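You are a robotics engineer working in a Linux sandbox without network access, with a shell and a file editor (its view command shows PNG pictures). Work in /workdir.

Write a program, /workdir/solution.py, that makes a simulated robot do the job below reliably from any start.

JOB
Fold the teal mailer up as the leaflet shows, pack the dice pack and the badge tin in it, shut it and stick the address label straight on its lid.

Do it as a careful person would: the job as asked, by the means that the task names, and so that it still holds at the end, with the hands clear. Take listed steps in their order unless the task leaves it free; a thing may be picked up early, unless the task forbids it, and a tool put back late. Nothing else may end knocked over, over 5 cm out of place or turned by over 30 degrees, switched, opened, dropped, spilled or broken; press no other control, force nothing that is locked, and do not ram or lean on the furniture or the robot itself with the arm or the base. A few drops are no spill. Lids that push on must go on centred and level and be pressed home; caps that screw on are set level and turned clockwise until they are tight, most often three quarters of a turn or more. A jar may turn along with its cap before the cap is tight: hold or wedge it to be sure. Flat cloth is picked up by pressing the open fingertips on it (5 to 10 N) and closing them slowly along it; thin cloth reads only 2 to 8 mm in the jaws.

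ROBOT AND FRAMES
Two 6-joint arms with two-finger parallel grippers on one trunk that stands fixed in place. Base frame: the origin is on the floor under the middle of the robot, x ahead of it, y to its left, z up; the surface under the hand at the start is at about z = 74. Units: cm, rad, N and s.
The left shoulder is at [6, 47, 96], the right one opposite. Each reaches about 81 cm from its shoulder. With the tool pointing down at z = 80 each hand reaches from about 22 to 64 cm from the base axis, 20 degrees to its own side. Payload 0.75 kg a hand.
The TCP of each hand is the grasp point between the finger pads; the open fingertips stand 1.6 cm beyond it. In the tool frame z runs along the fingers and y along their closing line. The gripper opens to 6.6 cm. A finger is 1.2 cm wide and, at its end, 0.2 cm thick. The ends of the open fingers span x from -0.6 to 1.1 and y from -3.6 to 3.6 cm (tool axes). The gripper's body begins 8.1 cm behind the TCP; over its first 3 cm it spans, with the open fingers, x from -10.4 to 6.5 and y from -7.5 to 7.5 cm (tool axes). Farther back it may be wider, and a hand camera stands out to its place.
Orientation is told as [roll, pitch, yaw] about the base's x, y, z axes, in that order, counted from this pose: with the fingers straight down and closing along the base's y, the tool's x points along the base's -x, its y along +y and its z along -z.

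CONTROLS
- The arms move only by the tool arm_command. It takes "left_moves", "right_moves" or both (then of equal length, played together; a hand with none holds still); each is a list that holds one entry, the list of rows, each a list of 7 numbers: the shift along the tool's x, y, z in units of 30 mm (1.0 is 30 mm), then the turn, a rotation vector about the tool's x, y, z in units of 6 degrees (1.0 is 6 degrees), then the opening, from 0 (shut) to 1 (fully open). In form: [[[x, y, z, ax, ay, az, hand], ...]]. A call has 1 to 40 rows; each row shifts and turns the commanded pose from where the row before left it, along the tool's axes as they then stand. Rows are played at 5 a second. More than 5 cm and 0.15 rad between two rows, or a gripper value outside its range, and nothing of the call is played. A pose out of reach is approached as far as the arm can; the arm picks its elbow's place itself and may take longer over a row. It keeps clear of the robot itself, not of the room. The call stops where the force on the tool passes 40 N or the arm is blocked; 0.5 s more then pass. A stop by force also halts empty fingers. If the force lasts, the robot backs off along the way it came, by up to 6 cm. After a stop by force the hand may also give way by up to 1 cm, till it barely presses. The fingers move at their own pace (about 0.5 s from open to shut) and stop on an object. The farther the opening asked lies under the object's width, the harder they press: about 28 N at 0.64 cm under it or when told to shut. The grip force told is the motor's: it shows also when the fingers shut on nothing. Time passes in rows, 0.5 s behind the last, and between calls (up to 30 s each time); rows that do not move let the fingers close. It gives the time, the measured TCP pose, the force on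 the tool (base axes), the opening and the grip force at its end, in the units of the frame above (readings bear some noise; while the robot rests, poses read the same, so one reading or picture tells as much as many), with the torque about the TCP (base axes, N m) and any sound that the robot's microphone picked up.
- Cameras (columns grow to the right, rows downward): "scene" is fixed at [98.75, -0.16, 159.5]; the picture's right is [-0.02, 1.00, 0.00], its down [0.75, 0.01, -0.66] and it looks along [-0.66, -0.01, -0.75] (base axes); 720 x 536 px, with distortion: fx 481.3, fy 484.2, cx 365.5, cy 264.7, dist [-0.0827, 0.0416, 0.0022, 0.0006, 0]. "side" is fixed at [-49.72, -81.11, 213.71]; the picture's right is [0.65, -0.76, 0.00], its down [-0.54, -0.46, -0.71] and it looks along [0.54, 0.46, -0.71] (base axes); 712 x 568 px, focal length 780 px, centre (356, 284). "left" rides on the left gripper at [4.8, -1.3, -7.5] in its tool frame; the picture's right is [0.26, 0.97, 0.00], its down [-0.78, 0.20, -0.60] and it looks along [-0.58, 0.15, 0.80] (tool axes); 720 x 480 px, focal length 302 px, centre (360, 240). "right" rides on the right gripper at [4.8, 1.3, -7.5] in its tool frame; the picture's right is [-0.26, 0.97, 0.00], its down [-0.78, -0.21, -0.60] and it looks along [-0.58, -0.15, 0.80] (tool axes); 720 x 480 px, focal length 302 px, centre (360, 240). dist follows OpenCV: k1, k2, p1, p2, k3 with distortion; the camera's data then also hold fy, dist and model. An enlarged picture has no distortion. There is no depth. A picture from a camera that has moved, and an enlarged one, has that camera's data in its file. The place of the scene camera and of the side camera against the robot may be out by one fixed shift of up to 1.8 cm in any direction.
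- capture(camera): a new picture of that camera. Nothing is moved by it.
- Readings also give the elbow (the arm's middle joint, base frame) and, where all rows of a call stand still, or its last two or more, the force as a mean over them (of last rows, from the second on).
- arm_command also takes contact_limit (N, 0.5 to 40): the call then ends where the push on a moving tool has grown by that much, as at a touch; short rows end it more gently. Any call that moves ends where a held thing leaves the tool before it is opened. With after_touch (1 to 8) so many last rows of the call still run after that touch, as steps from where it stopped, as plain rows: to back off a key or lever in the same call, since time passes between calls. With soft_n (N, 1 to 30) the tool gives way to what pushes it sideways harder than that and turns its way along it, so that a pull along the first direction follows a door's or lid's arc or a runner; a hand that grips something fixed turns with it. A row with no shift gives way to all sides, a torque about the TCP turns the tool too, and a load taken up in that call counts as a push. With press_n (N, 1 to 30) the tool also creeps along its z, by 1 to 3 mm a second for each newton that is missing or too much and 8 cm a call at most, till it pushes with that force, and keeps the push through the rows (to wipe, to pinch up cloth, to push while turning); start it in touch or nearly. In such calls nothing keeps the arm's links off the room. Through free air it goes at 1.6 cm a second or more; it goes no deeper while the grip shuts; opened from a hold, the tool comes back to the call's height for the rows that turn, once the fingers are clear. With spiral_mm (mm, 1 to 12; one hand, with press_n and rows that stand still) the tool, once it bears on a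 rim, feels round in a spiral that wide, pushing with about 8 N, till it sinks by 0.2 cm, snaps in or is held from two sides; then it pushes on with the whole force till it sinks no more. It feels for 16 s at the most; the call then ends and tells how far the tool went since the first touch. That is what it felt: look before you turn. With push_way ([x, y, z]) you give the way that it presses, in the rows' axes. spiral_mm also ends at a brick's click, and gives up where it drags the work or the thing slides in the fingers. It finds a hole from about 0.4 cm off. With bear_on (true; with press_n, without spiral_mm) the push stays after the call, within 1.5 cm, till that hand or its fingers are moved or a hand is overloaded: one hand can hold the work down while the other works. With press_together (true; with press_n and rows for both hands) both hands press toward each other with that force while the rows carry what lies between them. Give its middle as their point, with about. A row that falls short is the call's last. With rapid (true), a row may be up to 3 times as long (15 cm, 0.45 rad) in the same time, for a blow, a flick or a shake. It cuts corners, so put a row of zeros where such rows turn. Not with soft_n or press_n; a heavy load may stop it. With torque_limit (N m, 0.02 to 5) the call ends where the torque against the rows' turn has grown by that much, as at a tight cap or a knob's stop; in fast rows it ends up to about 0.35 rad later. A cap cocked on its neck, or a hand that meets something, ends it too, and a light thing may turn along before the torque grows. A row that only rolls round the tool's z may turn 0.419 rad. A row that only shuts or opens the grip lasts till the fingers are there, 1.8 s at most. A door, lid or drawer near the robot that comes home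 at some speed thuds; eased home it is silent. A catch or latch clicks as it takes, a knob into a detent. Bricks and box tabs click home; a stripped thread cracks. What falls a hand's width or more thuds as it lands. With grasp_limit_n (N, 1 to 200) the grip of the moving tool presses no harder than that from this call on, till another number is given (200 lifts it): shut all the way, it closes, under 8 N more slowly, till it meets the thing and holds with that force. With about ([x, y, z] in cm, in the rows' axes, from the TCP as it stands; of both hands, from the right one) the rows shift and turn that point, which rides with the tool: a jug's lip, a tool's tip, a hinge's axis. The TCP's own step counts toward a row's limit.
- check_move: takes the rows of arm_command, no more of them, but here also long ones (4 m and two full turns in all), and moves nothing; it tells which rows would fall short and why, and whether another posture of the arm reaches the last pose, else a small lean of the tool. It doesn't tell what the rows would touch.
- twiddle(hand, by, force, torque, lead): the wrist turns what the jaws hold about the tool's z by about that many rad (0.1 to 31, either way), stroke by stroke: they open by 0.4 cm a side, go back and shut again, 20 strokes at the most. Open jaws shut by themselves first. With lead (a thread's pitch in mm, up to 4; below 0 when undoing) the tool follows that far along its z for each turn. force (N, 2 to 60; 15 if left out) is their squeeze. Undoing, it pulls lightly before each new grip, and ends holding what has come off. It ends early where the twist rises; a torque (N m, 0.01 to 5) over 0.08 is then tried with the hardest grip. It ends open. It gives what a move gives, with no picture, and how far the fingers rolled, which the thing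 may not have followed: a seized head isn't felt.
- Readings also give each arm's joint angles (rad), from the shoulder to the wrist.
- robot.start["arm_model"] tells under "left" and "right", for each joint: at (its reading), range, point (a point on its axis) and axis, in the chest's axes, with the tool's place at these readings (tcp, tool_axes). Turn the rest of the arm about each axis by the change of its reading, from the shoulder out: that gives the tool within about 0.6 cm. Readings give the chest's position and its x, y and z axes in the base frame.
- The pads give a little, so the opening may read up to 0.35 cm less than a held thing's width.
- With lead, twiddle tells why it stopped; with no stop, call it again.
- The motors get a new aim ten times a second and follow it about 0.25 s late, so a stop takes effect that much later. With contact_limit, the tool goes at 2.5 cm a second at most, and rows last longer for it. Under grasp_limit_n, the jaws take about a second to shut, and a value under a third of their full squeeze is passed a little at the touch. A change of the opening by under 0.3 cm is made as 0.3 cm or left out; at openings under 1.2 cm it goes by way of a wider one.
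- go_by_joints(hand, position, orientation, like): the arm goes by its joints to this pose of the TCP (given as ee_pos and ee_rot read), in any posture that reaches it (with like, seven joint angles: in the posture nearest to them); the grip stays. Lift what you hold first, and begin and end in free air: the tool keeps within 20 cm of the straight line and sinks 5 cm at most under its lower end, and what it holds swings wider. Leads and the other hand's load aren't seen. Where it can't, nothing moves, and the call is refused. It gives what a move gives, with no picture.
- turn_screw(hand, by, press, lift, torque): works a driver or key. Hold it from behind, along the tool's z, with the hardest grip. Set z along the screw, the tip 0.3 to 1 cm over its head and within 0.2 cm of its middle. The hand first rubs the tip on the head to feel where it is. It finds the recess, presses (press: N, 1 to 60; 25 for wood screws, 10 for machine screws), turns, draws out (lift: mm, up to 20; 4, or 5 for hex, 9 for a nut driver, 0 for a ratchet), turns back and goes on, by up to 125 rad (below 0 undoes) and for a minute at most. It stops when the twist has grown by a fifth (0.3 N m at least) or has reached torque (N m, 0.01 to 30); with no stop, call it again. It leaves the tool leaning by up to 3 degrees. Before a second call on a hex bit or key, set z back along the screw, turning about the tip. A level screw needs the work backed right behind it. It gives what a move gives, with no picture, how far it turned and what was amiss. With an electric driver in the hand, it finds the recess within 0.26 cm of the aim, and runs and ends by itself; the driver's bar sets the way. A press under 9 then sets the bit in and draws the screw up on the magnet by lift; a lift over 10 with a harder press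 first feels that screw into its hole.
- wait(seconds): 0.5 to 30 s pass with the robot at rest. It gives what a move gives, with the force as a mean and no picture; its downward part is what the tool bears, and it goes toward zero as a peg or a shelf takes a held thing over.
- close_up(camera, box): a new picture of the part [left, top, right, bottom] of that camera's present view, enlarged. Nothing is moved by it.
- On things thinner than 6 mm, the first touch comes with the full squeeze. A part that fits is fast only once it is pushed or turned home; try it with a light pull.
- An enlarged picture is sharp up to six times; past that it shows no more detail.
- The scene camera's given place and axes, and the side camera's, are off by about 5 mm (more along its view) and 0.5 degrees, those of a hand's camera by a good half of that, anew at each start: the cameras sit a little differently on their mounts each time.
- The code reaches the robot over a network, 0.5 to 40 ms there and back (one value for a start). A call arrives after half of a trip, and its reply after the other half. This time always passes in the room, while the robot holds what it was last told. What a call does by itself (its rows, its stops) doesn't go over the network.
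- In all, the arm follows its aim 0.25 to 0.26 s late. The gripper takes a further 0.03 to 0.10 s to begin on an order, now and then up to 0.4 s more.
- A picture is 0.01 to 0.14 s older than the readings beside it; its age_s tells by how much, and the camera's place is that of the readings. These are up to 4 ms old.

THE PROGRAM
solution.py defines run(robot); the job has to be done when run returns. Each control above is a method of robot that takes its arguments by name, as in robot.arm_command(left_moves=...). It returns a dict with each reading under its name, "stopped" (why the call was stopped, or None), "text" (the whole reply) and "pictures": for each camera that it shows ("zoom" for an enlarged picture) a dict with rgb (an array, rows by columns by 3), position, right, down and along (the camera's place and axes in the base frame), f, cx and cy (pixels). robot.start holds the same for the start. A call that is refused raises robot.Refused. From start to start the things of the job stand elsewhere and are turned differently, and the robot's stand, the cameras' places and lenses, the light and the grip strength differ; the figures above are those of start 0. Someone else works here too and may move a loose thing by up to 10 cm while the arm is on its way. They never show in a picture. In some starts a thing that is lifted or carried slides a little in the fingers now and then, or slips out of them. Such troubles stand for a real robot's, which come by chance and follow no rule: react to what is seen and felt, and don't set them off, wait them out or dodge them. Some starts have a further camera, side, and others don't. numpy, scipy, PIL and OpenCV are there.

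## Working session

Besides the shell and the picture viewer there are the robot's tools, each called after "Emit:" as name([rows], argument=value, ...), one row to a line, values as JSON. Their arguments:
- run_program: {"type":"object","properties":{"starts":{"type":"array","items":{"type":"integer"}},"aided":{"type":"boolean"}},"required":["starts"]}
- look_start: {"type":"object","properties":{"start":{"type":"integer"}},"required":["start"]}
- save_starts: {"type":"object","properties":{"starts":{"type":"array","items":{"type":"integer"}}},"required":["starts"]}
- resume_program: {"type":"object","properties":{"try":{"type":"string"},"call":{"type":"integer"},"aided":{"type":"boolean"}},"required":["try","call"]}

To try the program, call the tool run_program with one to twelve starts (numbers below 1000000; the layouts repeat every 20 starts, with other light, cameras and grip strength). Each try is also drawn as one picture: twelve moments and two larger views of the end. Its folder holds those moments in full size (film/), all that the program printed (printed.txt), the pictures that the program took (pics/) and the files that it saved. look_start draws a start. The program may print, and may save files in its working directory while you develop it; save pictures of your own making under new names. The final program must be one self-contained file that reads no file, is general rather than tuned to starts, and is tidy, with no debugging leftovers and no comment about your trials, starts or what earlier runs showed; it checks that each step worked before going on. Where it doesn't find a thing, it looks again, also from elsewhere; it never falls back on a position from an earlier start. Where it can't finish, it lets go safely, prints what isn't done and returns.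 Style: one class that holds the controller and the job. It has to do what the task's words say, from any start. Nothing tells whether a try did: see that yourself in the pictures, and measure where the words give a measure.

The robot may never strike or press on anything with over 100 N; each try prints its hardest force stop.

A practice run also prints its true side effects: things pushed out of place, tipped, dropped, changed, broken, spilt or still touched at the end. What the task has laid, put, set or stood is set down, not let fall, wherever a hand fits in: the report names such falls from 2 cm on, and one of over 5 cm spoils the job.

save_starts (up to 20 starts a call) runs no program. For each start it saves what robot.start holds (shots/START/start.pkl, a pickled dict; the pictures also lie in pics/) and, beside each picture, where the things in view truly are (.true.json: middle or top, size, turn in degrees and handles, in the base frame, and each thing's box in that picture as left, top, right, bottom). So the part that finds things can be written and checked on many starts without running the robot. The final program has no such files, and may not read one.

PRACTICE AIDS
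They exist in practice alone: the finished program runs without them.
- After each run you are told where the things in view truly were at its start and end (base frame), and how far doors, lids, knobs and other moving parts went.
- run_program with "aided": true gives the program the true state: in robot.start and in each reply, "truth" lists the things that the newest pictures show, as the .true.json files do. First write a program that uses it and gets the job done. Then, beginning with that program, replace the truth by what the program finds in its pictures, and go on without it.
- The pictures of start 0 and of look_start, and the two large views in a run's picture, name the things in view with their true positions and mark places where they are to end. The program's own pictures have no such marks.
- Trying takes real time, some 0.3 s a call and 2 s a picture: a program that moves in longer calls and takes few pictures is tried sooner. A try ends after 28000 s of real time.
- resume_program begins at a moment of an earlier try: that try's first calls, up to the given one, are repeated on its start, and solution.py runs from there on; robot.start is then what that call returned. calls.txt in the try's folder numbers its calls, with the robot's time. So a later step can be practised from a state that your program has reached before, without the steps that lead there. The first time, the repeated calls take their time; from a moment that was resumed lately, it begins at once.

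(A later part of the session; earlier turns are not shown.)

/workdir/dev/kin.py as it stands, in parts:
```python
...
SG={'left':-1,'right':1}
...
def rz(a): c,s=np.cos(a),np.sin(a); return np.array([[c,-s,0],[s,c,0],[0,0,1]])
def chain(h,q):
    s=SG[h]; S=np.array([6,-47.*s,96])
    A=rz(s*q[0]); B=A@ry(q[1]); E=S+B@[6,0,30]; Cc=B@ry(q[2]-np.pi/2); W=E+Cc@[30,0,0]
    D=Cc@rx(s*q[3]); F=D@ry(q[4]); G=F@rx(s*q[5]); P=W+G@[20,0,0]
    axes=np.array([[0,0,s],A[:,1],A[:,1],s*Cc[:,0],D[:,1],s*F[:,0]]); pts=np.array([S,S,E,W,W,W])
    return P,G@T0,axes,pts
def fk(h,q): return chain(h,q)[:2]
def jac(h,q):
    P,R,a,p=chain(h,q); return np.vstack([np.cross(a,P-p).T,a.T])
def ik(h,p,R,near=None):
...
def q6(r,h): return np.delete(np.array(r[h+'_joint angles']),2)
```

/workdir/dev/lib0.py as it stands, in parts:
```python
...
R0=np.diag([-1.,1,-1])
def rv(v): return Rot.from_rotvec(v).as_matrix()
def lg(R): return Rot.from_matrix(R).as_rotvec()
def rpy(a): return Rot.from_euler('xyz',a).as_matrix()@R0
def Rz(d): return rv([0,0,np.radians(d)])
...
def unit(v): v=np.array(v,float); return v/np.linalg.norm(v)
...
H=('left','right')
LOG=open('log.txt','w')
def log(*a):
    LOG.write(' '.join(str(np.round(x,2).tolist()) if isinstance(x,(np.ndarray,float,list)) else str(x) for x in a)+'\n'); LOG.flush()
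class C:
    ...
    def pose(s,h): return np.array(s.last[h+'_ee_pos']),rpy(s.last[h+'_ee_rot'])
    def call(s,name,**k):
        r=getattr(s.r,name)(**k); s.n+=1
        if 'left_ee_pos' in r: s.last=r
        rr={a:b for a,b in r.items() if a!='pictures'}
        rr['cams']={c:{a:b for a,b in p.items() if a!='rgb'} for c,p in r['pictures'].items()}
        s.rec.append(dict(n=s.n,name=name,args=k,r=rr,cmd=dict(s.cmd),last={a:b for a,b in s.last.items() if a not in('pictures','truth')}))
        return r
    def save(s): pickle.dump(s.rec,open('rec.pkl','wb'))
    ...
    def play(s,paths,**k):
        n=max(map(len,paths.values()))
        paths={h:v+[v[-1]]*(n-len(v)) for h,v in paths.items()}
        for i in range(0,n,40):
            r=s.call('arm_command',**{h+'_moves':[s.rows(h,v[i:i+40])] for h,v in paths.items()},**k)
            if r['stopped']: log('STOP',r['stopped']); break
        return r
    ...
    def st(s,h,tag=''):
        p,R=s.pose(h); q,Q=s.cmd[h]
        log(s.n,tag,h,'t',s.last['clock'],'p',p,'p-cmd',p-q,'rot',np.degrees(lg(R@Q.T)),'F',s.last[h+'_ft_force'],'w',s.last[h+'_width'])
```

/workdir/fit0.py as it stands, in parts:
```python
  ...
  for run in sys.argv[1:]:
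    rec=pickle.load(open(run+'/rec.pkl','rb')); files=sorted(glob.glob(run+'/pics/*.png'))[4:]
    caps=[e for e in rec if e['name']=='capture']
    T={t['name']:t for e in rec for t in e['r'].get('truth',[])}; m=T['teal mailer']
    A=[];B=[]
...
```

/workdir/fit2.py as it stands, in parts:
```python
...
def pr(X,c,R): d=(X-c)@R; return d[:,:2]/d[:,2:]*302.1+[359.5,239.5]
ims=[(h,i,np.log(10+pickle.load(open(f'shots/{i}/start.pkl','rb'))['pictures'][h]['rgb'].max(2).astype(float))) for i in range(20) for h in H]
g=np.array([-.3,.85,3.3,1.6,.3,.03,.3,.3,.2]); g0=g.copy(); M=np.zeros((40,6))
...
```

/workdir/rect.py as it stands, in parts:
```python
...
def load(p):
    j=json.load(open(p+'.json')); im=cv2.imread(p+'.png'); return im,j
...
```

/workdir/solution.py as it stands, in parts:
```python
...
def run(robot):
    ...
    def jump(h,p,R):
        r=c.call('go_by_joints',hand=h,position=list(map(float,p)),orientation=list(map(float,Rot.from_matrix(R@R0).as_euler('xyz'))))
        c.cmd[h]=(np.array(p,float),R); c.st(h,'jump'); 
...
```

```bash
cd /workdir
cat > dev/lib1.py <<'E'
from scipy.ndimage import map_coordinates
from scipy.optimize import least_squares
TABLE=74.; TIP=np.array([.31,0,1.6])
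def mount(h):
    s=SG[h]; M=np.array([[-.256*s,.9667,0],[-.775,-.205*s,-.597],[-.577,-.153*s,.802]]).T
    return np.array([4.81,1.28*s,-7.53]),Rot.from_matrix(M).as_matrix()
def grav(h,q):
    P,R,a,p=chain(h,q); pts=[((p[1]+p[2])/2,.8,2),((p[2]+p[3])/2,.9,3),(P-R[:,2]*11-R[:,0]*2.5,.9,6)]
    return np.array([sum(m*9.8*np.cross((c-p[i])/100,[0,0,-1])@a[i] for c,m,n in pts if i<n) for i in range(6)])
SEG=[((1.2,-11.28),(9,-11.28)),((9.3,-11.05),(11.3,-10.9)),((11.3,-10.97),(13.87,-9.52)),((13.9,-9.5),(13.9,-6.1)),((13.4,-5.74),(9.6,-5.74)),
((9.6,-5.51),(15.3,-5.51)),((15.5,-5.08),(21.6,-4.8)),((21.57,-4.8),(21.57,-4)),((21.57,-1.7),(21.57,1.7)),((21.57,4),(21.57,4.8)),((21.6,4.8),(15.5,5.08)),((15.3,5.51),(9.6,5.51)),
((9.6,5.74),(13.4,5.74)),((13.9,6.1),(13.9,9.5)),((13.87,9.52),(11.3,10.97)),((11.3,10.9),(9.3,11.05)),((9.32,11.87),(10.32,12.47)),((10.56,12.65),(11.86,14.05)),((11.94,14.17),(13.16,16.03)),((13.14,16),(13.14,19.3)),((13.2,19.3),(8.4,21)),((7.67,21.9),(7.67,25)),((5.6,27),(0,27)),
((8.42,1.75),(8.42,3.95)),((8.91,3.95),(8.91,1.75)),((8.42,-3.95),(8.42,-1.75)),((8.91,-1.75),(8.91,-3.95))]
def outline():
    P=[];N=[]
    for a,b in SEG:
        a,b=np.array(a),np.array(b); L=np.linalg.norm(b-a); n=np.array([b[1]-a[1],a[0]-b[0]])/L; m=max(2,int(L/.5))
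        for t in (np.arange(m)+.5)/m*.9+.05:
            for s in(1,-1): P.append([*((a+(b-a)*t)*[s,1]),.3]); N.append([*(n*[s,1]),0])
    return np.array(P),np.array(N)
def finger_edges():
    xa,xb,y,z,sa,ya,sb,yb,th=-.176,.803,3.338,1.588,.35,.094,.215,.39,.274; P=[];D=[]
    for s in(1,-1):
        m=np.array([1,s,1]); A=np.array([xa,y,z]);B=np.array([xb,y,z]);B2=B+[0,th,0]
        for a,b,ts in((A,B,np.linspace(.2,.8,8)),(A+3*np.array([-sa,ya,-1]),A,np.linspace(0,.9,10)),(B2,B2+2.5*np.array([sb,yb,-1]),np.linspace(.12,1,10))):
            for t in ts: P.append((a+(b-a)*t)*m); D.append(unit(b-a)*m*s)
    return np.array(P),np.array(D)
def pr(X,c,R): d=(X-c)@R; return d[:,:2]/np.maximum(d[:,2:],.5)*302.1+[359.5,239.5]
def scan(I,u,n,rad,block=None):
    s=np.arange(-rad,rad+.01,.5); S=u[:,None]+n[:,None]*s[None,:,None]
    g=lambda I:map_coordinates(I,[S[...,1],S[...,0]],order=1,mode='nearest')
    v=g(I); d=v[:,:-4]-v[:,4:]; sm=s[2:-2]
    if block is not None: d=d*(g(block)[:,2:-2]<.1)
    k=(d*(1-.3*np.abs(sm)/rad)).argmax(1); w=np.clip(d,0,None)*(np.abs(sm[None]-sm[k][:,None])<=2)
    e=u+n*((w*sm).sum(1)/(w.sum(1)+1e-6))[:,None]
    return e,d.max(1)*((e>3)&(e<np.array(I.shape[::-1])-4)).all(1)
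def normals(u,u2):
    t=u2-u; n=np.stack([-t[:,1],t[:,0]],1); return n/(np.linalg.norm(n,axis=1)[:,None]+1e-9)
class D(C):
    def __init__(s,robot):
        C.__init__(s,robot)
        s.cal={h:np.zeros(15) for h in H}; s.views=[]
        for h in H: s.cal[h][[0,3,4]]=np.radians([1,-3.5,1])
        s.q={h:q6(s.last,h) for h in H}; s.dir={h:np.zeros(6) for h in H}; s.bias={h:np.zeros(6) for h in H}
        s.box=np.zeros(3)
    def keep(s): s.save(); pickle.dump({k:v for k,v in s.__dict__.items() if k in('cal','q','dir','bias','box','cmd','g')},open('state.pkl','wb')); log('STATE',s.n,repr({k:(v if k!='box' else list(v)) for k,v in s.__dict__.items() if k in('cal','q','dir','bias','box','cmd','g')}).replace('\n',' '))
    def joints(s,h):
        q=q6(s.last,h); r=ik(h,*s.pose(h),q)
        return r if r is not None and np.abs(r-q).max()<.004 else q
    def true(s,h,q=None,cal=None):
        cal=s.cal[h] if cal is None else cal; p,R=fk(h,(s.joints(h) if q is None else q)+cal[:6]); return p+cal[6:9],R
    def lens(s,h,cal): c,M=mount(h); return c+cal[9:12],rv(cal[12:15])@M
    def eye(s,h,q,cal): p,R=s.true(h,q,cal); c,M=s.lens(h,cal); return p+R@c,R@M
    def B(s,box=None): box=s.box if box is None else box; return np.array([box[0],box[1],TABLE]),rz(box[2])
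    def tip(s,h):
        p,R=s.true(h); o,B=s.B(); return B.T@(p+R@TIP-o),B.T@R
    def aim(s,h):
        p,R=s.true(h,s.q[h]); o,B=s.B(); return B.T@(p+R@TIP-o),B.T@R
    def look(s,h):
        im=s.call('capture',camera=h)['pictures'][h]['rgb'].astype(np.float32)
        t=(im[...,1]+im[...,2])/2-im[...,0]; br=im.max(2)
        dark=cv2.dilate(cv2.morphologyEx(((br<110)&(t<15)).astype(np.uint8),cv2.MORPH_OPEN,np.ones((9,9))),np.ones((7,7))).astype(np.float32)
        v=dict(h=h,q=s.joints(h),t=np.clip(t,10,60),br=br,dark=dark,w=s.last[h+'_width']); s.views.append(v); return v
    def edges(s,v,c,R,rad):
        P,N=outline(); o,B=s.B(); X=P@B.T+o; u=pr(X,c,R); n=normals(u,pr(X+np.cross([0,0,1],N@B.T)*.05,c,R))
        n*=np.sign(((pr(X+N@B.T*.05,c,R)-u)*n).sum(1))[:,None]
        e,w=scan(v['t'],u,n,rad,v['dark']); ok=(w>15)&((X-c)@R[:,2]>3); return P[ok],e[ok],n[ok]
    def calibrate(s,views):
        o,B=s.B(); FP,FD=finger_edges(); obs=[]
        for v in views:
            c,R=s.eye(v['h'],v['q'],s.cal[v['h']])
            for rad in(45,45,30,20,12,8,5,3):
                P,e,n=s.edges(v,c,R,rad); X=P@B.T+o
                x=least_squares(lambda x:np.r_[((pr(X,c+x[:3],rv(x[3:])@R)-e)*n).sum(1),x[:3]*.3,x[3:]*3],np.zeros(6),loss='cauchy',f_scale=max(.5,rad/5)).x
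                c,R=c+x[:3],rv(x[3:])@R
            obs.append(s.edges(v,c,R,3))
        sig=np.r_[np.radians([1.5,.7,.7,3,1.2,2]),.5,.5,.5,.25,.25,.25,.006,.006,.006]; mean=np.zeros(15); mean[[0,3,4]]=np.radians([1,-3.5,1])
        for rad in(16,8,3):
            fo=[]
            for v in views:
                c,M=s.lens(v['h'],s.cal[v['h']]); u=pr(FP,c,M); n=normals(u,pr(FP+FD*.01,c,M)); e,w=scan(v['br'],u,n,rad); fo.append((e,n*(w>20)[:,None]))
            def res(x):
                cal={'left':x[:15],'right':x[15:30]}; o,B=s.B(x[30:]); r=[]
                for v,(P,e,n),(fe,fn) in zip(views,obs,fo):
                    k=cal[v['h']]; r.append(((pr(P@B.T+o,*s.eye(v['h'],v['q'],k))-e)*n).sum(1)); r.append(((pr(FP,*s.lens(v['h'],k))-fe)*fn).sum(1))
                r=np.concatenate(r); f=max(1,rad/3); r=np.sign(r)*f*np.sqrt(np.log1p((r/f)**2))
                return np.r_[r*.3,(x[:15]-mean)/sig,(x[15:30]-mean)/sig]
            sol=least_squares(res,np.r_[s.cal['left'],s.cal['right'],s.box],x_scale=np.r_[sig,sig,1,1,.02],max_nfev=25); x=sol.x
            s.cal={'left':x[:15],'right':x[15:30]}; s.box=x[30:]
        log('cal med px',float(np.median(abs(sol.fun))/.3),'n',[len(o[0]) for o in obs],'box',s.box[:2],np.degrees(s.box[2]))
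        for h in H: k=s.cal[h]; log(h,np.degrees(k[:6]),k[6:12],np.degrees(k[12:]))
    def solve(s,h,t,R,near):
        o,B=s.B(); R=B@R; q=ik(h,o+B@t-R@TIP-s.cal[h][6:9],R,near+s.cal[h][:6])
        if q is None: raise ValueError(f'out of reach {h} {t}')
        return q-s.cal[h][:6]
    def drive(s,h,qs,gs):
        out=[]
        for q,g in zip(qs,gs):
            s.dir[h]=np.clip(s.dir[h]+(q-s.q[h])/.002,-1,1); s.q[h]=q; G=grav(h,q)
            sag=np.array([0,.0017*G[1],.0022*G[2],0,.002,0]); dead=np.array([.0015,.0012*abs(G[1])+.002,.007,.003,.0045,.004])
            out.append((*fk(h,q-sag+dead*s.dir[h]-s.bias[h]),g))
        return out
    def trace(s,h,keys,step=2.5):
        t0,R0_=s.aim(h); g0=s.g[h]; q=s.q[h]; qs=[];gs=[]
        for key in keys:
            t=t0 if key[0] is None else np.array(key[0],float); R=R0_ if len(key)<2 or key[1] is None else key[1]; g=g0 if len(key)<3 or key[2] is None else key[2]
            w=lg(R0_.T@R); n=int(max(1,np.ceil(np.linalg.norm(t-t0)/step),np.ceil(np.linalg.norm(w)/.1),key[3] if len(key)>3 else 1))
            for k in range(1,n+1): q=s.solve(h,t0+(t-t0)*k/n,R0_@rv(w*k/n),q); qs.append(q); gs.append(g0+(g-g0)*k/n)
            t0,R0_,g0=t,R,g
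        return qs,gs
    def mv(s,step=2.5,opt={},**keys):
        return s.play({h:s.drive(h,*s.trace(h,k,step)) for h,k in keys.items()},**opt)
    def swing(s,**goal):
        P={}
        for h,(t,R,g) in goal.items():
            q0=s.q[h]; q=s.solve(h,np.array(t,float),R,q0); n=int(max(1,np.ceil(np.abs(q-q0).max()/.05)))
            P[h]=s.drive(h,[q0+(q-q0)*k/n for k in range(1,n+1)],[g]*n)
        return s.play(P)
    def settle(s,*hs,n=2):
        for i in range(n):
            e={h:s.joints(h)-s.q[h] for h in hs}
            if all(np.linalg.norm(s.tip(h)[0]-s.aim(h)[0])<.08 for h in hs): return
            for h in hs: s.bias[h]=s.bias[h]+np.clip(e[h],-.02,.02)
            s.play({h:s.drive(h,[s.q[h]]*2,[s.g[h]]*2) for h in hs})
    def jump(s,h,p,R):
        s.call('go_by_joints',hand=h,position=list(map(float,p)),orientation=list(map(float,Rot.from_matrix(R@R0).as_euler('xyz'))))
        s.cmd[h]=(np.array(p,float),R); s.q[h]=s.joints(h)
    def sb(s,h,tag=''):
        t,R=s.tip(h); a,A=s.aim(h); log(s.n,tag,h[0],'tip',t,'err',t-a,'rot %.1f'%np.degrees(np.linalg.norm(lg(R@A.T))),'F',s.B()[1].T@s.last[h+'_ft_force'],'w',s.last[h+'_width'],'q',s.joints(h))
    def tr(s,tag='',cams=('scene',)):
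        T={}
        for cam in cams:
            for t in s.call('capture',camera=cam).get('truth',[]): T[t['name']]=t
        m=T.get('teal mailer',{})
        log(s.n,'TRUTH',tag,'t',s.last['clock'],m.get('centre'),m.get('yaw'),m.get('tilt'),{k[12:]:t['now'] for k,t in T.items() if abs(t.get('now',0))>.5})
        return T
def tool(lean,az,roll=0):
    """z leans by lean deg from straight down toward azimuth az (box frame); roll 0: tool x = -Y"""
    a=np.radians(az); return rv(np.radians(lean)*np.array([np.sin(a),-np.cos(a),0]))@Rz(roll+90)@R0
def begin(robot):
    c=D(robot); T={t['name']:t for t in robot.start['truth']}; m=T['teal mailer']; c.box=np.array([*m['centre'][:2],np.radians(m['yaw'])])
    for h in H: c.jump(h,[33,-24.*SG[h],98],R0)
    V=[]
    for t,lean,az,roll in [((13,4,17),15,150,0),((12,-2,9),10,180,60),((13,8,10),10,120,-60),((15,4,13),35,100,10),((12,8,13),30,230,90)]:
        c.swing(**{h:((t[0]*SG[h],*t[1:]),tool(lean,az if h=='right' else 180-az,roll*SG[h]),1.) for h in H})
        for h in H: c.sb(h); V.append(c.look(h))
    c.calibrate(V)
    return c
E
cat > dev/e4.py <<'E'
def run(robot):
    c=begin(robot)
    try:
        RL=tool(30,0); RR=tool(25,180)
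        c.swing(left=((-15,7.8,6),RL,0),right=((3,2,6),RR,0)); c.sb('left'); c.sb('right')
        c.mv(left=[((-14.6,7.8,1),)],right=[((3,2,1.2),)]); c.sb('left'); c.sb('right'); c.settle(*H); c.sb('left'); c.sb('right')
        for z in (.8,.6,.4,.2,.1,0):
            c.mv(left=[((-14.6,7.8,z),)],right=[((3,2,z+.1),)]); c.sb('left'); c.sb('right')
        c.keep(); c.tr('start',('left',))
        for x in(-14.2,-13.9,-13.7): c.mv(left=[((x,7.8,.1),)]); c.sb('left')
        c.tr('pushed',('left',))
        for x,z in((-13.6,.4),(-13.5,.8),(-13.3,1.2),(-12.8,1.5),(-12,1.7)): c.mv(left=[((x,7.8,z),)]); c.sb('left'); c.tr('lift',('left',))
        arc=lambda a,r=3.2:((-9-r*np.cos(np.radians(a))-.35*np.sin(np.radians(a)),7.8,.15+r*np.sin(np.radians(a))-.35*np.cos(np.radians(a))),)
        prev=30
        for a in(45,90,130,165):
            c.mv(left=[arc(b) for b in np.arange(prev,a+1,5)],step=1); c.sb('left'); c.tr(f'at {a}',('left','right'))
            prev=max(10,a-75); c.mv(left=[arc(b) for b in np.arange(a,prev-1,-15)]); c.tr(f'back from {a}',('left','right'))
        c.call('wait',seconds=20); c.tr('20 s',('left','right'))
    finally: c.keep()
E
cat dev/lib0.py dev/kin.py dev/lib1.py dev/e4.py > solution.py
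```

```text
(no output)
```

Emit:
run_program(starts=[14], aided=true)

```text
start 14: the program ran to its end; ended at 115 s after 73 calls; force stops 0; side effects: mailer is still touched; picture: runs/006_start14/film.png
truly, at the start (base frame, cm): teal mailer middle [32.6, 1.7, 74.1], turned -103.0 degrees; dice pack middle [39.8, 39.2, 74.9], turned -36.0 degrees; teal mailer inside top [33.0, 1.7, 74.3], turned -103.0 degrees; badge tin middle [49.3, 39.2, 74.8], turned -11.0 degrees; address label middle [34.6, -36.4, 81.5], turned -88.0 degrees; teal mailer right back ear middle [38.1, -11.1, 74.1], turned to 0.0 degrees (shut 90.0, open 0.0); teal mailer right outer wall middle [29.9, -10.3, 74.1], turned to -0.0 degrees (shut 90.0, open 0.0); teal mailer right wall top middle [29.2, -13.5, 74.1], turned to 0.0 degrees (shut 90.0, open 0.0); teal mailer right inner wall middle [28.5, -16.6, 74.1], turned to 0.0 degrees (shut 90.0, open 0.0); teal mailer back wall middle [40.7, -0.1, 74.1], turned to -0.0 degrees (shut 90.0, open 0.0); teal mailer right front ear middle [22.1, -7.6, 74.1], turned to -0.0 degrees (shut 90.0, open 0.0); teal mailer right lid wing middle [46.5, -12.0, 74.1], turned to 0.0 degrees (shut 90.0, open 0.0); teal mailer left inner wall middle [36.6, 20.1, 74.1], turned to 0.0 degrees (shut 90.0, open 0.0); teal mailer left wall top middle [35.9, 17.0, 74.1], turned to 0.0 degrees (shut 90.0, open 0.0); teal mailer lid middle [48.7, -1.8, 74.1], turned to -0.0 degrees (shut 90.0, open 0.0); teal mailer front wall middle [24.4, 3.5, 74.1], turned to 0.0 degrees (shut 90.0, open 0.0)
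truly, at the end (base frame, cm): teal mailer middle [32.6, 1.9, 74.1], turned -103.0 degrees; dice pack middle [39.8, 39.2, 74.9], turned -36.0 degrees; teal mailer inside top [33.0, 1.8, 74.3], turned -103.0 degrees; badge tin middle [49.3, 39.2, 74.8], turned -11.0 degrees; address label middle [34.6, -36.4, 81.5], turned -88.0 degrees; teal mailer left back ear middle [43.1, 11.2, 74.2], turned to 0.0 degrees (shut 90.0, open 0.0); teal mailer back wall middle [40.8, 0.0, 74.1], turned to 0.0 degrees (shut 90.0, open 0.0); teal mailer right outer wall middle [30.0, -10.1, 74.1], turned to 0.0 degrees (shut 90.0, open 0.0); teal mailer left outer wall middle [35.3, 13.9, 74.1], turned to 0.0 degrees (shut 90.0, open 0.0); teal mailer right back ear middle [38.2, -11.0, 74.1], turned to 0.0 degrees (shut 90.0, open 0.0); teal mailer left lid wing middle [51.1, 8.4, 74.2], turned to -0.0 degrees (shut 90.0, open 0.0); teal mailer left wall top middle [36.0, 17.1, 74.2], turned to -0.0 degrees (shut 90.0, open 0.0); teal mailer front wall middle [24.5, 3.7, 74.1], turned to 0.0 degrees (shut 90.0, open 0.0); teal mailer right wall top middle [29.2, -13.4, 74.2], turned to -0.0 degrees (shut 90.0, open 0.0); teal mailer left inner wall middle [36.7, 20.2, 74.2], turned to -0.0 degrees (shut 90.0, open 0.0); teal mailer right front ear middle [22.2, -7.4, 74.1], turned to 0.0 degrees (shut 90.0, open 0.0)
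truly, parts that move: teal mailer right back ear turns from 90 (shut) to 0 (open) degrees: 0 at the start, 0 to 0 on the way, 0 at the end; teal mailer right outer wall turns from 90 (shut) to 0 (open) degrees: -0 at the start, -0 to -0 on the way, 0 at the end; teal mailer right wall top turns from 90 (shut) to 0 (open) degrees: 0 at the start, 0 to 0 on the way, -0 at the end; teal mailer right inner wall turns from 90 (shut) to 0 (open) degrees: 0 at the start, 0 to 0 on the way, 0 at the end; teal mailer back wall turns from 90 (shut) to 0 (open) degrees: -0 at the start, -0 to -0 on the way, 0 at the end; teal mailer right front ear turns from 90 (shut) to 0 (open) degrees: -0 at the start, -0 to -0 on the way, 0 at the end; teal mailer right lid wing turns from 90 (shut) to 0 (open) degrees: 0 at the start, 0 to 0 on the way, 0 at the end; teal mailer left inner wall turns from 90 (shut) to 0 (open) degrees: 0 at the start, 0 to 0 on the way, -0 at the end
```

```bash
cd /workdir; d=$(ls -d runs/* | tail -1); grep -v STATE $d/log.txt | cut -c1-220
```

```text
3  l tip [-13.04, 4.08, 16.85] err [-0.04, 0.08, -0.15] rot 0.4 F [-6.03, -11.24, -0.1] w 6.61 q [0.7, 0.31, 1.63, 0.22, 0.97, 0.42]
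4  r tip [12.85, 3.97, 16.85] err [-0.15, -0.03, -0.15] rot 0.2 F [7.78, -3.03, -0.4] w 6.61 q [0.89, 0.21, 1.79, 0.03, 0.87, 1.15]
6  l tip [-11.96, -1.96, 8.92] err [0.04, 0.04, -0.08] rot 0.2 F [0.28, 0.58, 3.8] w 6.61 q [0.79, 0.38, 1.81, 0.25, 0.85, -0.58]
7  r tip [12.09, -1.97, 8.88] err [0.09, 0.03, -0.12] rot 0.2 F [-2.38, 0.99, 5.4] w 6.61 q [0.99, 0.35, 1.86, 0.14, 0.75, 0.13]
10  l tip [-13.09, 7.99, 9.87] err [-0.09, -0.01, -0.13] rot 0.4 F [-6.1, -12.7, -0.1] w 6.61 q [0.72, 0.53, 1.51, 0.06, 0.91, 1.56]
11  r tip [13.11, 7.88, 9.9] err [0.11, -0.12, -0.1] rot 0.3 F [10.22, -6.47, 1.0] w 6.61 q [0.85, 0.42, 1.71, -0.06, 0.86, 2.21]
13  l tip [-15.08, 4.05, 12.81] err [-0.08, 0.05, -0.19] rot 0.3 F [7.46, 9.93, -3.6] w 6.61 q [0.85, 0.21, 2.06, -0.64, 0.39, 1.05]
14  r tip [15.01, 3.95, 12.71] err [0.01, -0.05, -0.29] rot 0.3 F [-12.21, 2.21, -5.1] w 6.61 q [1.14, 0.27, 1.98, -0.75, 0.82, 1.74]
17  l tip [-12.1, 7.96, 12.77] err [-0.1, -0.04, -0.23] rot 0.5 F [-6.79, -19.94, -0.2] w 6.61 q [0.57, 0.85, 0.92, 0.5, 1.63, -1.24]
18  r tip [12.12, 7.98, 12.86] err [0.12, -0.02, -0.14] rot 0.6 F [8.78, -9.57, 0.8] w 6.61 q [0.59, 0.52, 1.52, -2.51, -1.21, 2.18]
cal med px 0.27 n [137, 149, 182, 184, 104, 107, 86, 88, 215, 225] box [32.23, 1.71] -102.34
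left [1.18, -0.09, 0.13, -4.3, 1.2, 0.68] [-0.0, -0.52, -0.2, -0.2, 0.15, 0.24] [0.06, -0.21, -0.4]
right [1.14, 0.06, 0.31, -4.52, 0.58, -2.85] [0.0, 0.52, -0.12, 0.03, 0.06, -0.01] [-0.15, -0.16, -0.17]
22  l tip [-15.14, 7.71, 5.8] err [-0.14, -0.09, -0.2] rot 0.6 F [2.13, 7.12, -3.5] w 0.0 q [0.47, 0.59, 1.66, 0.75, 0.84, -0.17]
22  r tip [3.14, 2.08, 5.79] err [0.14, 0.08, -0.21] rot 0.3 F [-1.03, 1.41, 3.5] w 0.0 q [0.92, 0.55, 1.69, -2.72, -0.53, -2.2]
23  l tip [-14.84, 7.83, 0.69] err [-0.24, 0.03, -0.31] rot 0.4 F [-3.16, -10.83, 5.0] w 0.0 q [0.48, 0.71, 1.65, 0.82, 0.76, -0.27]
23  r tip [3.2, 1.91, 1.06] err [0.2, -0.09, -0.14] rot 0.3 F [-1.16, 1.08, 4.0] w 0.0 q [0.93, 0.65, 1.7, -2.63, -0.42, -2.29]
25  l tip [-14.61, 7.8, 0.72] err [-0.01, -0.0, -0.28] rot 0.2 F [-0.28, 3.62, -4.4] w 0.0 q [0.48, 0.71, 1.65, 0.82, 0.75, -0.27]
25  r tip [3.03, 1.83, 0.92] err [0.03, -0.17, -0.28] rot 0.4 F [6.43, -3.2, 1.9] w 0.0 q [0.93, 0.66, 1.7, -2.62, -0.43, -2.3]
26  l tip [-14.61, 7.8, 0.72] err [-0.01, -0.0, -0.08] rot 0.2 F [-0.68, 0.77, -1.5] w 0.0 q [0.48, 0.71, 1.65, 0.82, 0.75, -0.27]
26  r tip [3.05, 1.85, 0.89] err [0.05, -0.15, -0.01] rot 0.3 F [9.35, -3.89, 6.3] w 0.0 q [0.93, 0.66, 1.7, -2.62, -0.42, -2.31]
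27  l tip [-14.6, 7.8, 0.72] err [0.0, -0.0, 0.12] rot 0.2 F [0.77, -0.24, 1.6] w 0.0 q [0.48, 0.71, 1.65, 0.82, 0.76, -0.27]
27  r tip [2.95, 1.87, 0.67] err [-0.05, -0.13, -0.03] rot 0.3 F [7.84, -3.1, 5.1] w 0.0 q [0.93, 0.67, 1.7, -2.62, -0.42, -2.31]
28  l tip [-14.57, 7.83, 0.73] err [0.03, 0.03, 0.33] rot 0.3 F [-0.83, -2.74, 3.1] w 0.0 q [0.48, 0.71, 1.65, 0.83, 0.75, -0.28]
28  r tip [3.0, 1.89, 0.5] err [0.0, -0.11, 0.0] rot 0.2 F [8.65, -3.53, 5.3] w 0.0 q [0.93, 0.67, 1.7, -2.61, -0.41, -2.32]
29  l tip [-14.51, 7.95, 0.71] err [0.09, 0.15, 0.51] rot 0.5 F [-0.8, -2.43, 5.0] w 0.0 q [0.48, 0.71, 1.65, 0.83, 0.75, -0.28]
29  r tip [2.93, 1.89, 0.36] err [-0.07, -0.11, 0.06] rot 0.2 F [8.27, -4.13, 5.0] w 0.0 q [0.93, 0.67, 1.69, -2.61, -0.41, -2.32]
30  l tip [-14.56, 7.84, 0.52] err [0.04, 0.04, 0.42] rot 0.3 F [-2.68, -6.93, 5.2] w 0.0 q [0.48, 0.71, 1.65, 0.83, 0.75, -0.28]
30  r tip [2.85, 1.92, 0.32] err [-0.15, -0.08, 0.12] rot 0.3 F [8.16, -3.13, 4.5] w 0.0 q [0.93, 0.68, 1.69, -2.61, -0.41, -2.32]
31  l tip [-14.54, 7.89, 0.52] err [0.06, 0.09, 0.52] rot 0.4 F [-1.27, -2.63, 4.5] w 0.0 q [0.48, 0.71, 1.65, 0.84, 0.75, -0.29]
31  r tip [2.77, 1.99, 0.33] err [-0.23, -0.01, 0.23] rot 0.4 F [5.86, -1.99, 5.2] w 0.0 q [0.93, 0.68, 1.69, -2.6, -0.4, -2.33]
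32 TRUTH start t 64.8 [32.6, 1.8, 74.1] -103.0 0 {}
33  l tip [-14.11, 7.65, 0.47] err [0.09, -0.15, 0.37] rot 0.3 F [-2.77, -5.11, 2.9] w 0.0 q [0.49, 0.71, 1.65, 0.83, 0.75, -0.27]
34  l tip [-13.84, 7.66, 0.46] err [0.06, -0.14, 0.36] rot 0.3 F [-3.4, -10.67, 4.1] w 0.0 q [0.5, 0.71, 1.65, 0.83, 0.74, -0.26]
35  l tip [-13.69, 7.61, 0.48] err [0.01, -0.19, 0.38] rot 0.4 F [-2.75, -8.48, 4.0] w 0.0 q [0.5, 0.72, 1.65, 0.83, 0.74, -0.25]
36 TRUTH pushed t 67.2 [32.6, 1.8, 74.1] -103.0 0 {}
37  l tip [-13.63, 7.49, 0.63] err [-0.03, -0.31, 0.23] rot 0.8 F [0.49, 1.03, -8.6] w 0.0 q [0.51, 0.71, 1.64, 0.82, 0.75, -0.24]
38 TRUTH lift t 68.0 [32.6, 1.8, 74.1] -103.0 0 {}
39  l tip [-13.51, 7.53, 1.11] err [-0.01, -0.27, 0.31] rot 0.8 F [0.2, 0.96, -8.3] w 0.0 q [0.51, 0.7, 1.64, 0.81, 0.76, -0.22]
40 TRUTH lift t 68.8 [32.6, 1.8, 74.1] -103.0 0 {}
41  l tip [-13.27, 7.48, 1.51] err [0.03, -0.32, 0.31] rot 0.8 F [1.02, 0.02, -7.0] w 0.0 q [0.51, 0.69, 1.64, 0.8, 0.76, -0.21]
42 TRUTH lift t 69.6 [32.6, 1.8, 74.1] -103.0 0 {}
43  l tip [-12.79, 7.44, 1.73] err [0.01, -0.36, 0.23] rot 0.9 F [-0.08, -1.04, -7.2] w 0.0 q [0.52, 0.69, 1.63, 0.8, 0.77, -0.19]
44 TRUTH lift t 70.4 [32.6, 1.8, 74.1] -103.0 0 {}
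45  l tip [-12.07, 7.53, 2.04] err [-0.07, -0.27, 0.34] rot 0.6 F [-2.29, -5.93, -2.3] w 0.0 q [0.54, 0.69, 1.62, 0.79, 0.77, -0.17]
46 TRUTH lift t 71.2 [32.6, 1.8, 74.1] -103.0 0 {}
47  l tip [-11.49, 7.48, 2.37] err [0.02, -0.32, 0.2] rot 0.8 F [0.27, 1.08, -7.4] w 0.0 q [0.55, 0.69, 1.61, 0.78, 0.77, -0.16]
49 TRUTH at 45 t 72.6 [32.6, 1.8, 74.1] -103.0 0 {}
52 TRUTH back from 45 t 73.9 [32.6, 1.8, 74.1] -103.0 0 {}
53  l tip [-9.47, 7.56, 3.57] err [-0.12, -0.24, 0.22] rot 0.4 F [-5.27, -11.49, 2.6] w 0.0 q [0.59, 0.68, 1.57, 0.77, 0.78, -0.09]
55 TRUTH at 90 t 78.0 [32.6, 1.8, 74.1] -103.0 0 {}
58 TRUTH back from 90 t 79.8 [32.6, 1.8, 74.1] -103.0 0 {}
59  l tip [-7.27, 7.62, 3.21] err [-0.06, -0.18, 0.38] rot 0.3 F [-6.55, -12.18, 3.7] w 0.0 q [0.63, 0.71, 1.53, 0.76, 0.77, -0.04]
61 TRUTH at 130 t 85.3 [32.6, 1.8, 74.1] -103.0 0 {}
64 TRUTH back from 130 t 87.2 [32.6, 1.8, 74.1] -103.0 0 {}
65  l tip [-6.09, 7.66, 1.63] err [-0.09, -0.14, 0.31] rot 0.3 F [-5.31, -11.3, 5.7] w 0.0 q [0.65, 0.76, 1.5, 0.78, 0.74, -0.04]
67 TRUTH at 165 t 92.5 [32.6, 1.8, 74.1] -103.0 0 {}
70 TRUTH back from 165 t 94.4 [32.6, 1.8, 74.1] -103.0 0 {}
73 TRUTH 20 s t 115.0 [32.6, 1.9, 74.1] -103.0 0 {}
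```

```bash
cd /workdir; cat > dev/e5.py <<'E'
def run(robot):
    c=D(robot); rng=np.random.default_rng(2); c.box=np.array([33,0,-np.pi/2])
    for h in H: c.jump(h,[33,-24.*SG[h],98],R0)
    for k in range(14):
        while 1:
            t=np.array([rng.uniform(12,30),rng.uniform(-5,16),rng.uniform(9,18)]); R=tool(rng.uniform(0,40),rng.uniform(60,300),rng.uniform(-90,90))
            try: q=c.solve('right',t,R,c.q['right'])
            except ValueError: continue
            p,_=fk('right',q)
            if q[4]>.4 and q[2]>.6 and abs(q[3])<1.3 and abs(q[5])<2.3 and max((p+R@b)[1] for b in ([0,0,-20],[0,0,0]))<-10: break
        q0=c.q['right']; n=int(np.abs(q-q0).max()/.05)+1
        c.play({h:[(*fk(h,q0+(q-q0)*j/n),0.) for j in range(1,n+1)] for h in H})
        for i in range(6):
            s=rng.choice([-1,1],6) if i%2==0 else -s; n=rng.choice([2,3,6]); d=s*rng.uniform(.035,.05,6)
            c.play({h:[(*fk(h,q+d*j/n),0.) for j in range(1,n+1)] for h in H}); q=q+d
        c.q['right']=q
    c.save()
E
cat dev/lib0.py dev/kin.py dev/lib1.py dev/e5.py > solution.py
```

```text
(no output)
```

Emit:
run_program(starts=[14,12], aided=true)

```text
start 14: the program ran to its end; ended at 175 s after 100 calls; force stops 0; side effects: none; picture: runs/007_start14/film.png
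truly, at the start (base frame, cm): teal mailer middle [32.6, 1.7, 74.1], turned -103.0 degrees; dice pack middle [39.8, 39.2, 74.9], turned -36.0 degrees; teal mailer inside top [33.0, 1.7, 74.3], turned -103.0 degrees; badge tin middle [49.3, 39.2, 74.8], turned -11.0 degrees; address label middle [34.6, -36.4, 81.5], turned -88.0 degrees; teal mailer right back ear middle [38.1, -11.1, 74.1], turned to 0.0 degrees (shut 90.0, open 0.0); teal mailer right outer wall middle [29.9, -10.3, 74.1], turned to -0.0 degrees (shut 90.0, open 0.0); teal mailer right wall top middle [29.2, -13.5, 74.1], turned to 0.0 degrees (shut 90.0, open 0.0); teal mailer right inner wall middle [28.5, -16.6, 74.1], turned to 0.0 degrees (shut 90.0, open 0.0); teal mailer back wall middle [40.7, -0.1, 74.1], turned to -0.0 degrees (shut 90.0, open 0.0); teal mailer right front ear middle [22.1, -7.6, 74.1], turned to -0.0 degrees (shut 90.0, open 0.0); teal mailer right lid wing middle [46.5, -12.0, 74.1], turned to 0.0 degrees (shut 90.0, open 0.0); teal mailer left inner wall middle [36.6, 20.1, 74.1], turned to 0.0 degrees (shut 90.0, open 0.0); teal mailer left wall top middle [35.9, 17.0, 74.1], turned to 0.0 degrees (shut 90.0, open 0.0); teal mailer lid middle [48.7, -1.8, 74.1], turned to -0.0 degrees (shut 90.0, open 0.0); teal mailer front wall middle [24.4, 3.5, 74.1], turned to 0.0 degrees (shut 90.0, open 0.0)
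truly, at the end (base frame, cm): teal mailer middle [32.6, 1.7, 74.1], turned -103.0 degrees; dice pack middle [39.8, 39.2, 74.9], turned -36.0 degrees; teal mailer inside top [33.0, 1.7, 74.3], turned -103.0 degrees; badge tin middle [49.3, 39.2, 74.8], turned -11.0 degrees; address label middle [34.6, -36.4, 81.5], turned -88.0 degrees; teal mailer left wall top middle [35.9, 17.0, 74.1], turned to 0.0 degrees (shut 90.0, open 0.0); teal mailer left outer wall middle [35.2, 13.7, 74.1], turned to -0.0 degrees (shut 90.0, open 0.0); teal mailer left inner wall middle [36.6, 20.1, 74.1], turned to 0.0 degrees (shut 90.0, open 0.0); teal mailer right wall top middle [29.2, -13.5, 74.1], turned to 0.0 degrees (shut 90.0, open 0.0); teal mailer right back ear middle [38.1, -11.1, 74.1], turned to 0.0 degrees (shut 90.0, open 0.0); teal mailer right inner wall middle [28.5, -16.6, 74.1], turned to 0.0 degrees (shut 90.0, open 0.0); teal mailer right outer wall middle [29.9, -10.3, 74.1], turned to -0.0 degrees (shut 90.0, open 0.0); teal mailer left front ear middle [27.0, 14.6, 74.1], turned to -0.0 degrees (shut 90.0, open 0.0); teal mailer left back ear middle [43.0, 11.1, 74.1], turned to 0.0 degrees (shut 90.0, open 0.0); teal mailer right lid wing middle [46.5, -12.0, 74.1], turned to 0.0 degrees (shut 90.0, open 0.0); teal mailer right front ear middle [22.1, -7.6, 74.1], turned to -0.0 degrees (shut 90.0, open 0.0)
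truly, parts that move: teal mailer right back ear turns from 90 (shut) to 0 (open) degrees: 0 at the start, 0 to 0 on the way, 0 at the end; teal mailer right outer wall turns from 90 (shut) to 0 (open) degrees: -0 at the start, -0 to -0 on the way, -0 at the end; teal mailer right wall top turns from 90 (shut) to 0 (open) degrees: 0 at the start, 0 to 0 on the way, 0 at the end; teal mailer right inner wall turns from 90 (shut) to 0 (open) degrees: 0 at the start, 0 to 0 on the way, 0 at the end; teal mailer back wall turns from 90 (shut) to 0 (open) degrees: -0 at the start, -0 to -0 on the way, -0 at the end; teal mailer right front ear turns from 90 (shut) to 0 (open) degrees: -0 at the start, -0 to -0 on the way, -0 at the end; teal mailer right lid wing turns from 90 (shut) to 0 (open) degrees: 0 at the start, 0 to 0 on the way, 0 at the end; teal mailer left inner wall turns from 90 (shut) to 0 (open) degrees: 0 at the start, 0 to 0 on the way, 0 at the end

start 12: the program ran to its end; ended at 171 s after 100 calls; force stops 0; side effects: none; picture: runs/007_start12/film.png
truly, at the start (base frame, cm): teal mailer middle [25.9, -0.2, 74.1], turned -101.0 degrees; dice pack middle [37.2, 44.0, 74.9], turned 9.0 degrees; teal mailer inside top [26.3, -0.3, 74.3], turned -101.0 degrees; badge tin middle [55.6, 44.3, 74.8], turned 43.0 degrees; address label middle [53.5, -39.3, 81.5], turned -98.0 degrees; teal mailer back wall middle [34.1, -1.8, 74.1], turned to -0.0 degrees (shut 90.0, open 0.0); teal mailer lid middle [42.1, -3.4, 74.1], turned to -0.0 degrees (shut 90.0, open 0.0); teal mailer right back ear middle [31.7, -12.9, 74.1], turned to 0.0 degrees (shut 90.0, open 0.0); teal mailer right lid wing middle [40.1, -13.6, 74.1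], turned to 0.0 degrees (shut 90.0, open 0.0); teal mailer right outer wall middle [23.5, -12.2, 74.1], turned to -0.0 degrees (shut 90.0, open 0.0); teal mailer left back ear middle [36.2, 9.3, 74.1], turned to 0.0 degrees (shut 90.0, open 0.0); teal mailer tuck flap middle [49.8, -5.0, 74.1], turned to -0.0 degrees (shut 90.0, open 0.0); teal mailer left lid wing middle [44.2, 6.7, 74.1], turned to 0.0 degrees (shut 90.0, open 0.0); teal mailer right wall top middle [22.8, -15.5, 74.1], turned to 0.0 degrees (shut 90.0, open 0.0); teal mailer front wall middle [17.7, 1.5, 74.1], turned to -0.0 degrees (shut 90.0, open 0.0); teal mailer right inner wall middle [22.2, -18.6, 74.1], turned to 0.0 degrees (shut 90.0, open 0.0)
truly, at the end (base frame, cm): teal mailer middle [25.9, -0.2, 74.1], turned -101.0 degrees; dice pack middle [37.2, 44.0, 74.9], turned 9.0 degrees; teal mailer inside top [26.3, -0.3, 74.3], turned -101.0 degrees; badge tin middle [55.6, 44.3, 74.8], turned 43.0 degrees; address label middle [53.5, -39.3, 81.5], turned -98.0 degrees; teal mailer right back ear middle [31.7, -12.9, 74.1], turned to 0.0 degrees (shut 90.0, open 0.0); teal mailer left inner wall middle [29.6, 18.3, 74.1], turned to 0.0 degrees (shut 90.0, open 0.0); teal mailer left wall top middle [29.0, 15.1, 74.1], turned to 0.0 degrees (shut 90.0, open 0.0); teal mailer left outer wall middle [28.3, 11.9, 74.1], turned to -0.0 degrees (shut 90.0, open 0.0); teal mailer right lid wing middle [40.1, -13.6, 74.1], turned to 0.0 degrees (shut 90.0, open 0.0); teal mailer left back ear middle [36.2, 9.3, 74.1], turned to 0.0 degrees (shut 90.0, open 0.0); teal mailer right outer wall middle [23.5, -12.2, 74.1], turned to -0.0 degrees (shut 90.0, open 0.0); teal mailer right wall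 top middle [22.8, -15.5, 74.1], turned to 0.0 degrees (shut 90.0, open 0.0); teal mailer right inner wall middle [22.2, -18.6, 74.1], turned to 0.0 degrees (shut 90.0, open 0.0); teal mailer back wall middle [34.1, -1.8, 74.1], turned to -0.0 degrees (shut 90.0, open 0.0); teal mailer left front ear middle [20.1, 12.6, 74.1], turned to -0.0 degrees (shut 90.0, open 0.0)
truly, parts that move: teal mailer back wall turns from 90 (shut) to 0 (open) degrees: -0 at the start, -0 to -0 on the way, -0 at the end; teal mailer lid turns from 90 (shut) to 0 (open) degrees: -0 at the start, -0 to -0 on the way, -0 at the end; teal mailer right back ear turns from 90 (shut) to 0 (open) degrees: 0 at the start, 0 to 0 on the way, 0 at the end; teal mailer right lid wing turns from 90 (shut) to 0 (open) degrees: 0 at the start, 0 to 0 on the way, 0 at the end; teal mailer right outer wall turns from 90 (shut) to 0 (open) degrees: -0 at the start, -0 to -0 on the way, -0 at the end; teal mailer left back ear turns from 90 (shut) to 0 (open) degrees: 0 at the start, 0 to 0 on the way, 0 at the end; teal mailer tuck flap turns from 90 (shut) to 0 (open) degrees: -0 at the start, -0 to -0 on the way, -0 at the end; teal mailer left lid wing turns from 90 (shut) to 0 (open) degrees: 0 at the start, 0 to 0 on the way, 0 at the end
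```

```bash
cd /workdir; cat > t.py <<'E'
exec(open('dev/lib0.py').read().replace("open('log.txt','w')","None")); exec(open('dev/kin.py').read()); exec(open('dev/lib1.py').read())
import glob
np.set_printoptions(precision=2,suppress=True,linewidth=200)
for run in sorted(glob.glob('runs/007*')):
  rec=pickle.load(open(run+'/rec.pkl','rb'))
  for h in H:
    prev=None; A=[]
    for e in rec[2:]:
        r=e['r']; qc=ik(h,*e['cmd'][h],q6(r,h)); q=ik(h,np.array(r[h+'_ee_pos']),rpy(r[h+'_ee_rot']),qc)
        J=jac(h,q); J[:3]/=100; tau=J.T@np.r_[r[h+'_ft_force'],r[h+'_torque']]
        if prev is not None and np.abs(qc-prev).max()<.06: A.append([np.sign(qc-prev),(q-qc)*1000,grav(h,q),tau])
        prev=qc
    A=np.array(A); print(run,h,len(A))
    for j in range(6):
        s,e,g,tau=A[:,:,j].T; M=np.stack([s*0+1,g,-s,-s*abs(g)],1); x=np.linalg.lstsq(M,e,rcond=1e-6)[0]
        M2=np.stack([s*0+1,g,e],1); y=np.linalg.lstsq(M2,tau,rcond=1e-6)[0]
        print('  ',j,x,'res %.2f'%(M@x-e).std(),'g %.2f..%.2f'%(g.min(),g.max()),'tau',y*[1,1,1000],'%.2f'%(M2@y-tau).std())
E
python3 t.py
```

```text
runs/007_start12 left 84
   0 [-0.42  0.    2.35  0.  ] res 2.40 g 0.00..0.00 tau [ 0.    0.   54.56] 0.56
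   1 [-0.38  2.77  2.52  1.46] res 4.11 g 4.20..9.17 tau [ 0.43 -0.22 84.15] 1.44
   2 [-18.32   6.32  -0.21   2.14] res 5.99 g 3.06..4.09 tau [  4.87  -1.67 230.83] 2.03
   3 [-0.88 15.28  3.65 -1.98] res 3.25 g -0.25..0.49 tau [ 0.02 -0.21 18.36] 0.30
   4 [ 1.58 -5.42  3.72 -3.47] res 3.79 g -0.35..0.45 tau [-0.37  0.59 23.41] 1.84
   5 [ -0.45   8.56   2.9  -17.2 ] res 4.92 g -0.09..0.10 tau [ 0.   -0.14 -0.35] 0.06
runs/007_start12 right 84
   0 [-0.21  0.    2.45  0.  ] res 2.58 g 0.00..0.00 tau [-0.1   0.    3.72] 0.63
   1 [1.84 2.47 2.16 1.5 ] res 3.82 g 4.19..9.17 tau [ 0.06 -0.16 81.82] 1.33
   2 [-10.94   4.18  -2.16   2.76] res 6.02 g 3.04..4.09 tau [  2.81  -1.07 215.56] 1.88
   3 [-1.55  9.38  3.23 -1.83] res 3.70 g -0.25..0.49 tau [-0.01  0.04 17.07] 0.30
   4 [ 0.15  2.39  2.75 -1.32] res 4.73 g -0.35..0.46 tau [-0.35  0.5   2.46] 1.81
   5 [  2.01  -3.7    3.04 -15.52] res 4.95 g -0.09..0.10 tau [ 0.   -0.15  1.25] 0.06
runs/007_start14 left 84
   0 [-0.62  0.    2.41  0.  ] res 2.57 g 0.00..0.00 tau [-0.02  0.   30.97] 0.62
   1 [0.04 2.84 4.24 1.19] res 3.02 g 4.18..9.15 tau [ 0.34 -0.23 90.63] 1.30
   2 [-15.85   5.4    1.89   1.45] res 5.61 g 3.05..4.09 tau [  3.86  -1.32 221.17] 1.88
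   3 [-0.02 11.89  3.97 -0.54] res 3.31 g -0.25..0.49 tau [-0.02 -0.03 25.28] 0.28
   4 [ 0.45 -1.51  3.68 -0.42] res 4.12 g -0.35..0.45 tau [-0.34  0.37 32.42] 1.74
   5 [-0.75 18.48  2.23 -0.48] res 4.46 g -0.08..0.10 tau [ 0.   -0.17 -0.48] 0.07
runs/007_start14 right 84
   0 [-0.63  0.    2.01  0.  ] res 2.39 g 0.00..0.00 tau [ 0.01  0.   20.46] 0.57
   1 [-0.75  2.99  2.16  1.58] res 2.77 g 4.18..9.17 tau [ 0.04 -0.17 85.5 ] 1.26
   2 [-4.1   1.93 -1.29  2.3 ] res 5.45 g 3.05..4.09 tau [  0.88  -0.44 221.22] 1.79
   3 [-0.36 13.54  3.51 -3.87] res 3.43 g -0.25..0.49 tau [ 0.   -0.04 16.88] 0.24
   4 [ 0.67  0.83  3.7  -1.74] res 4.23 g -0.35..0.45 tau [-0.32  0.51  4.91] 1.74
   5 [ -0.04   6.58   2.03 -10.72] res 4.74 g -0.09..0.10 tau [ 0.   -0.09  1.03] 0.07
```

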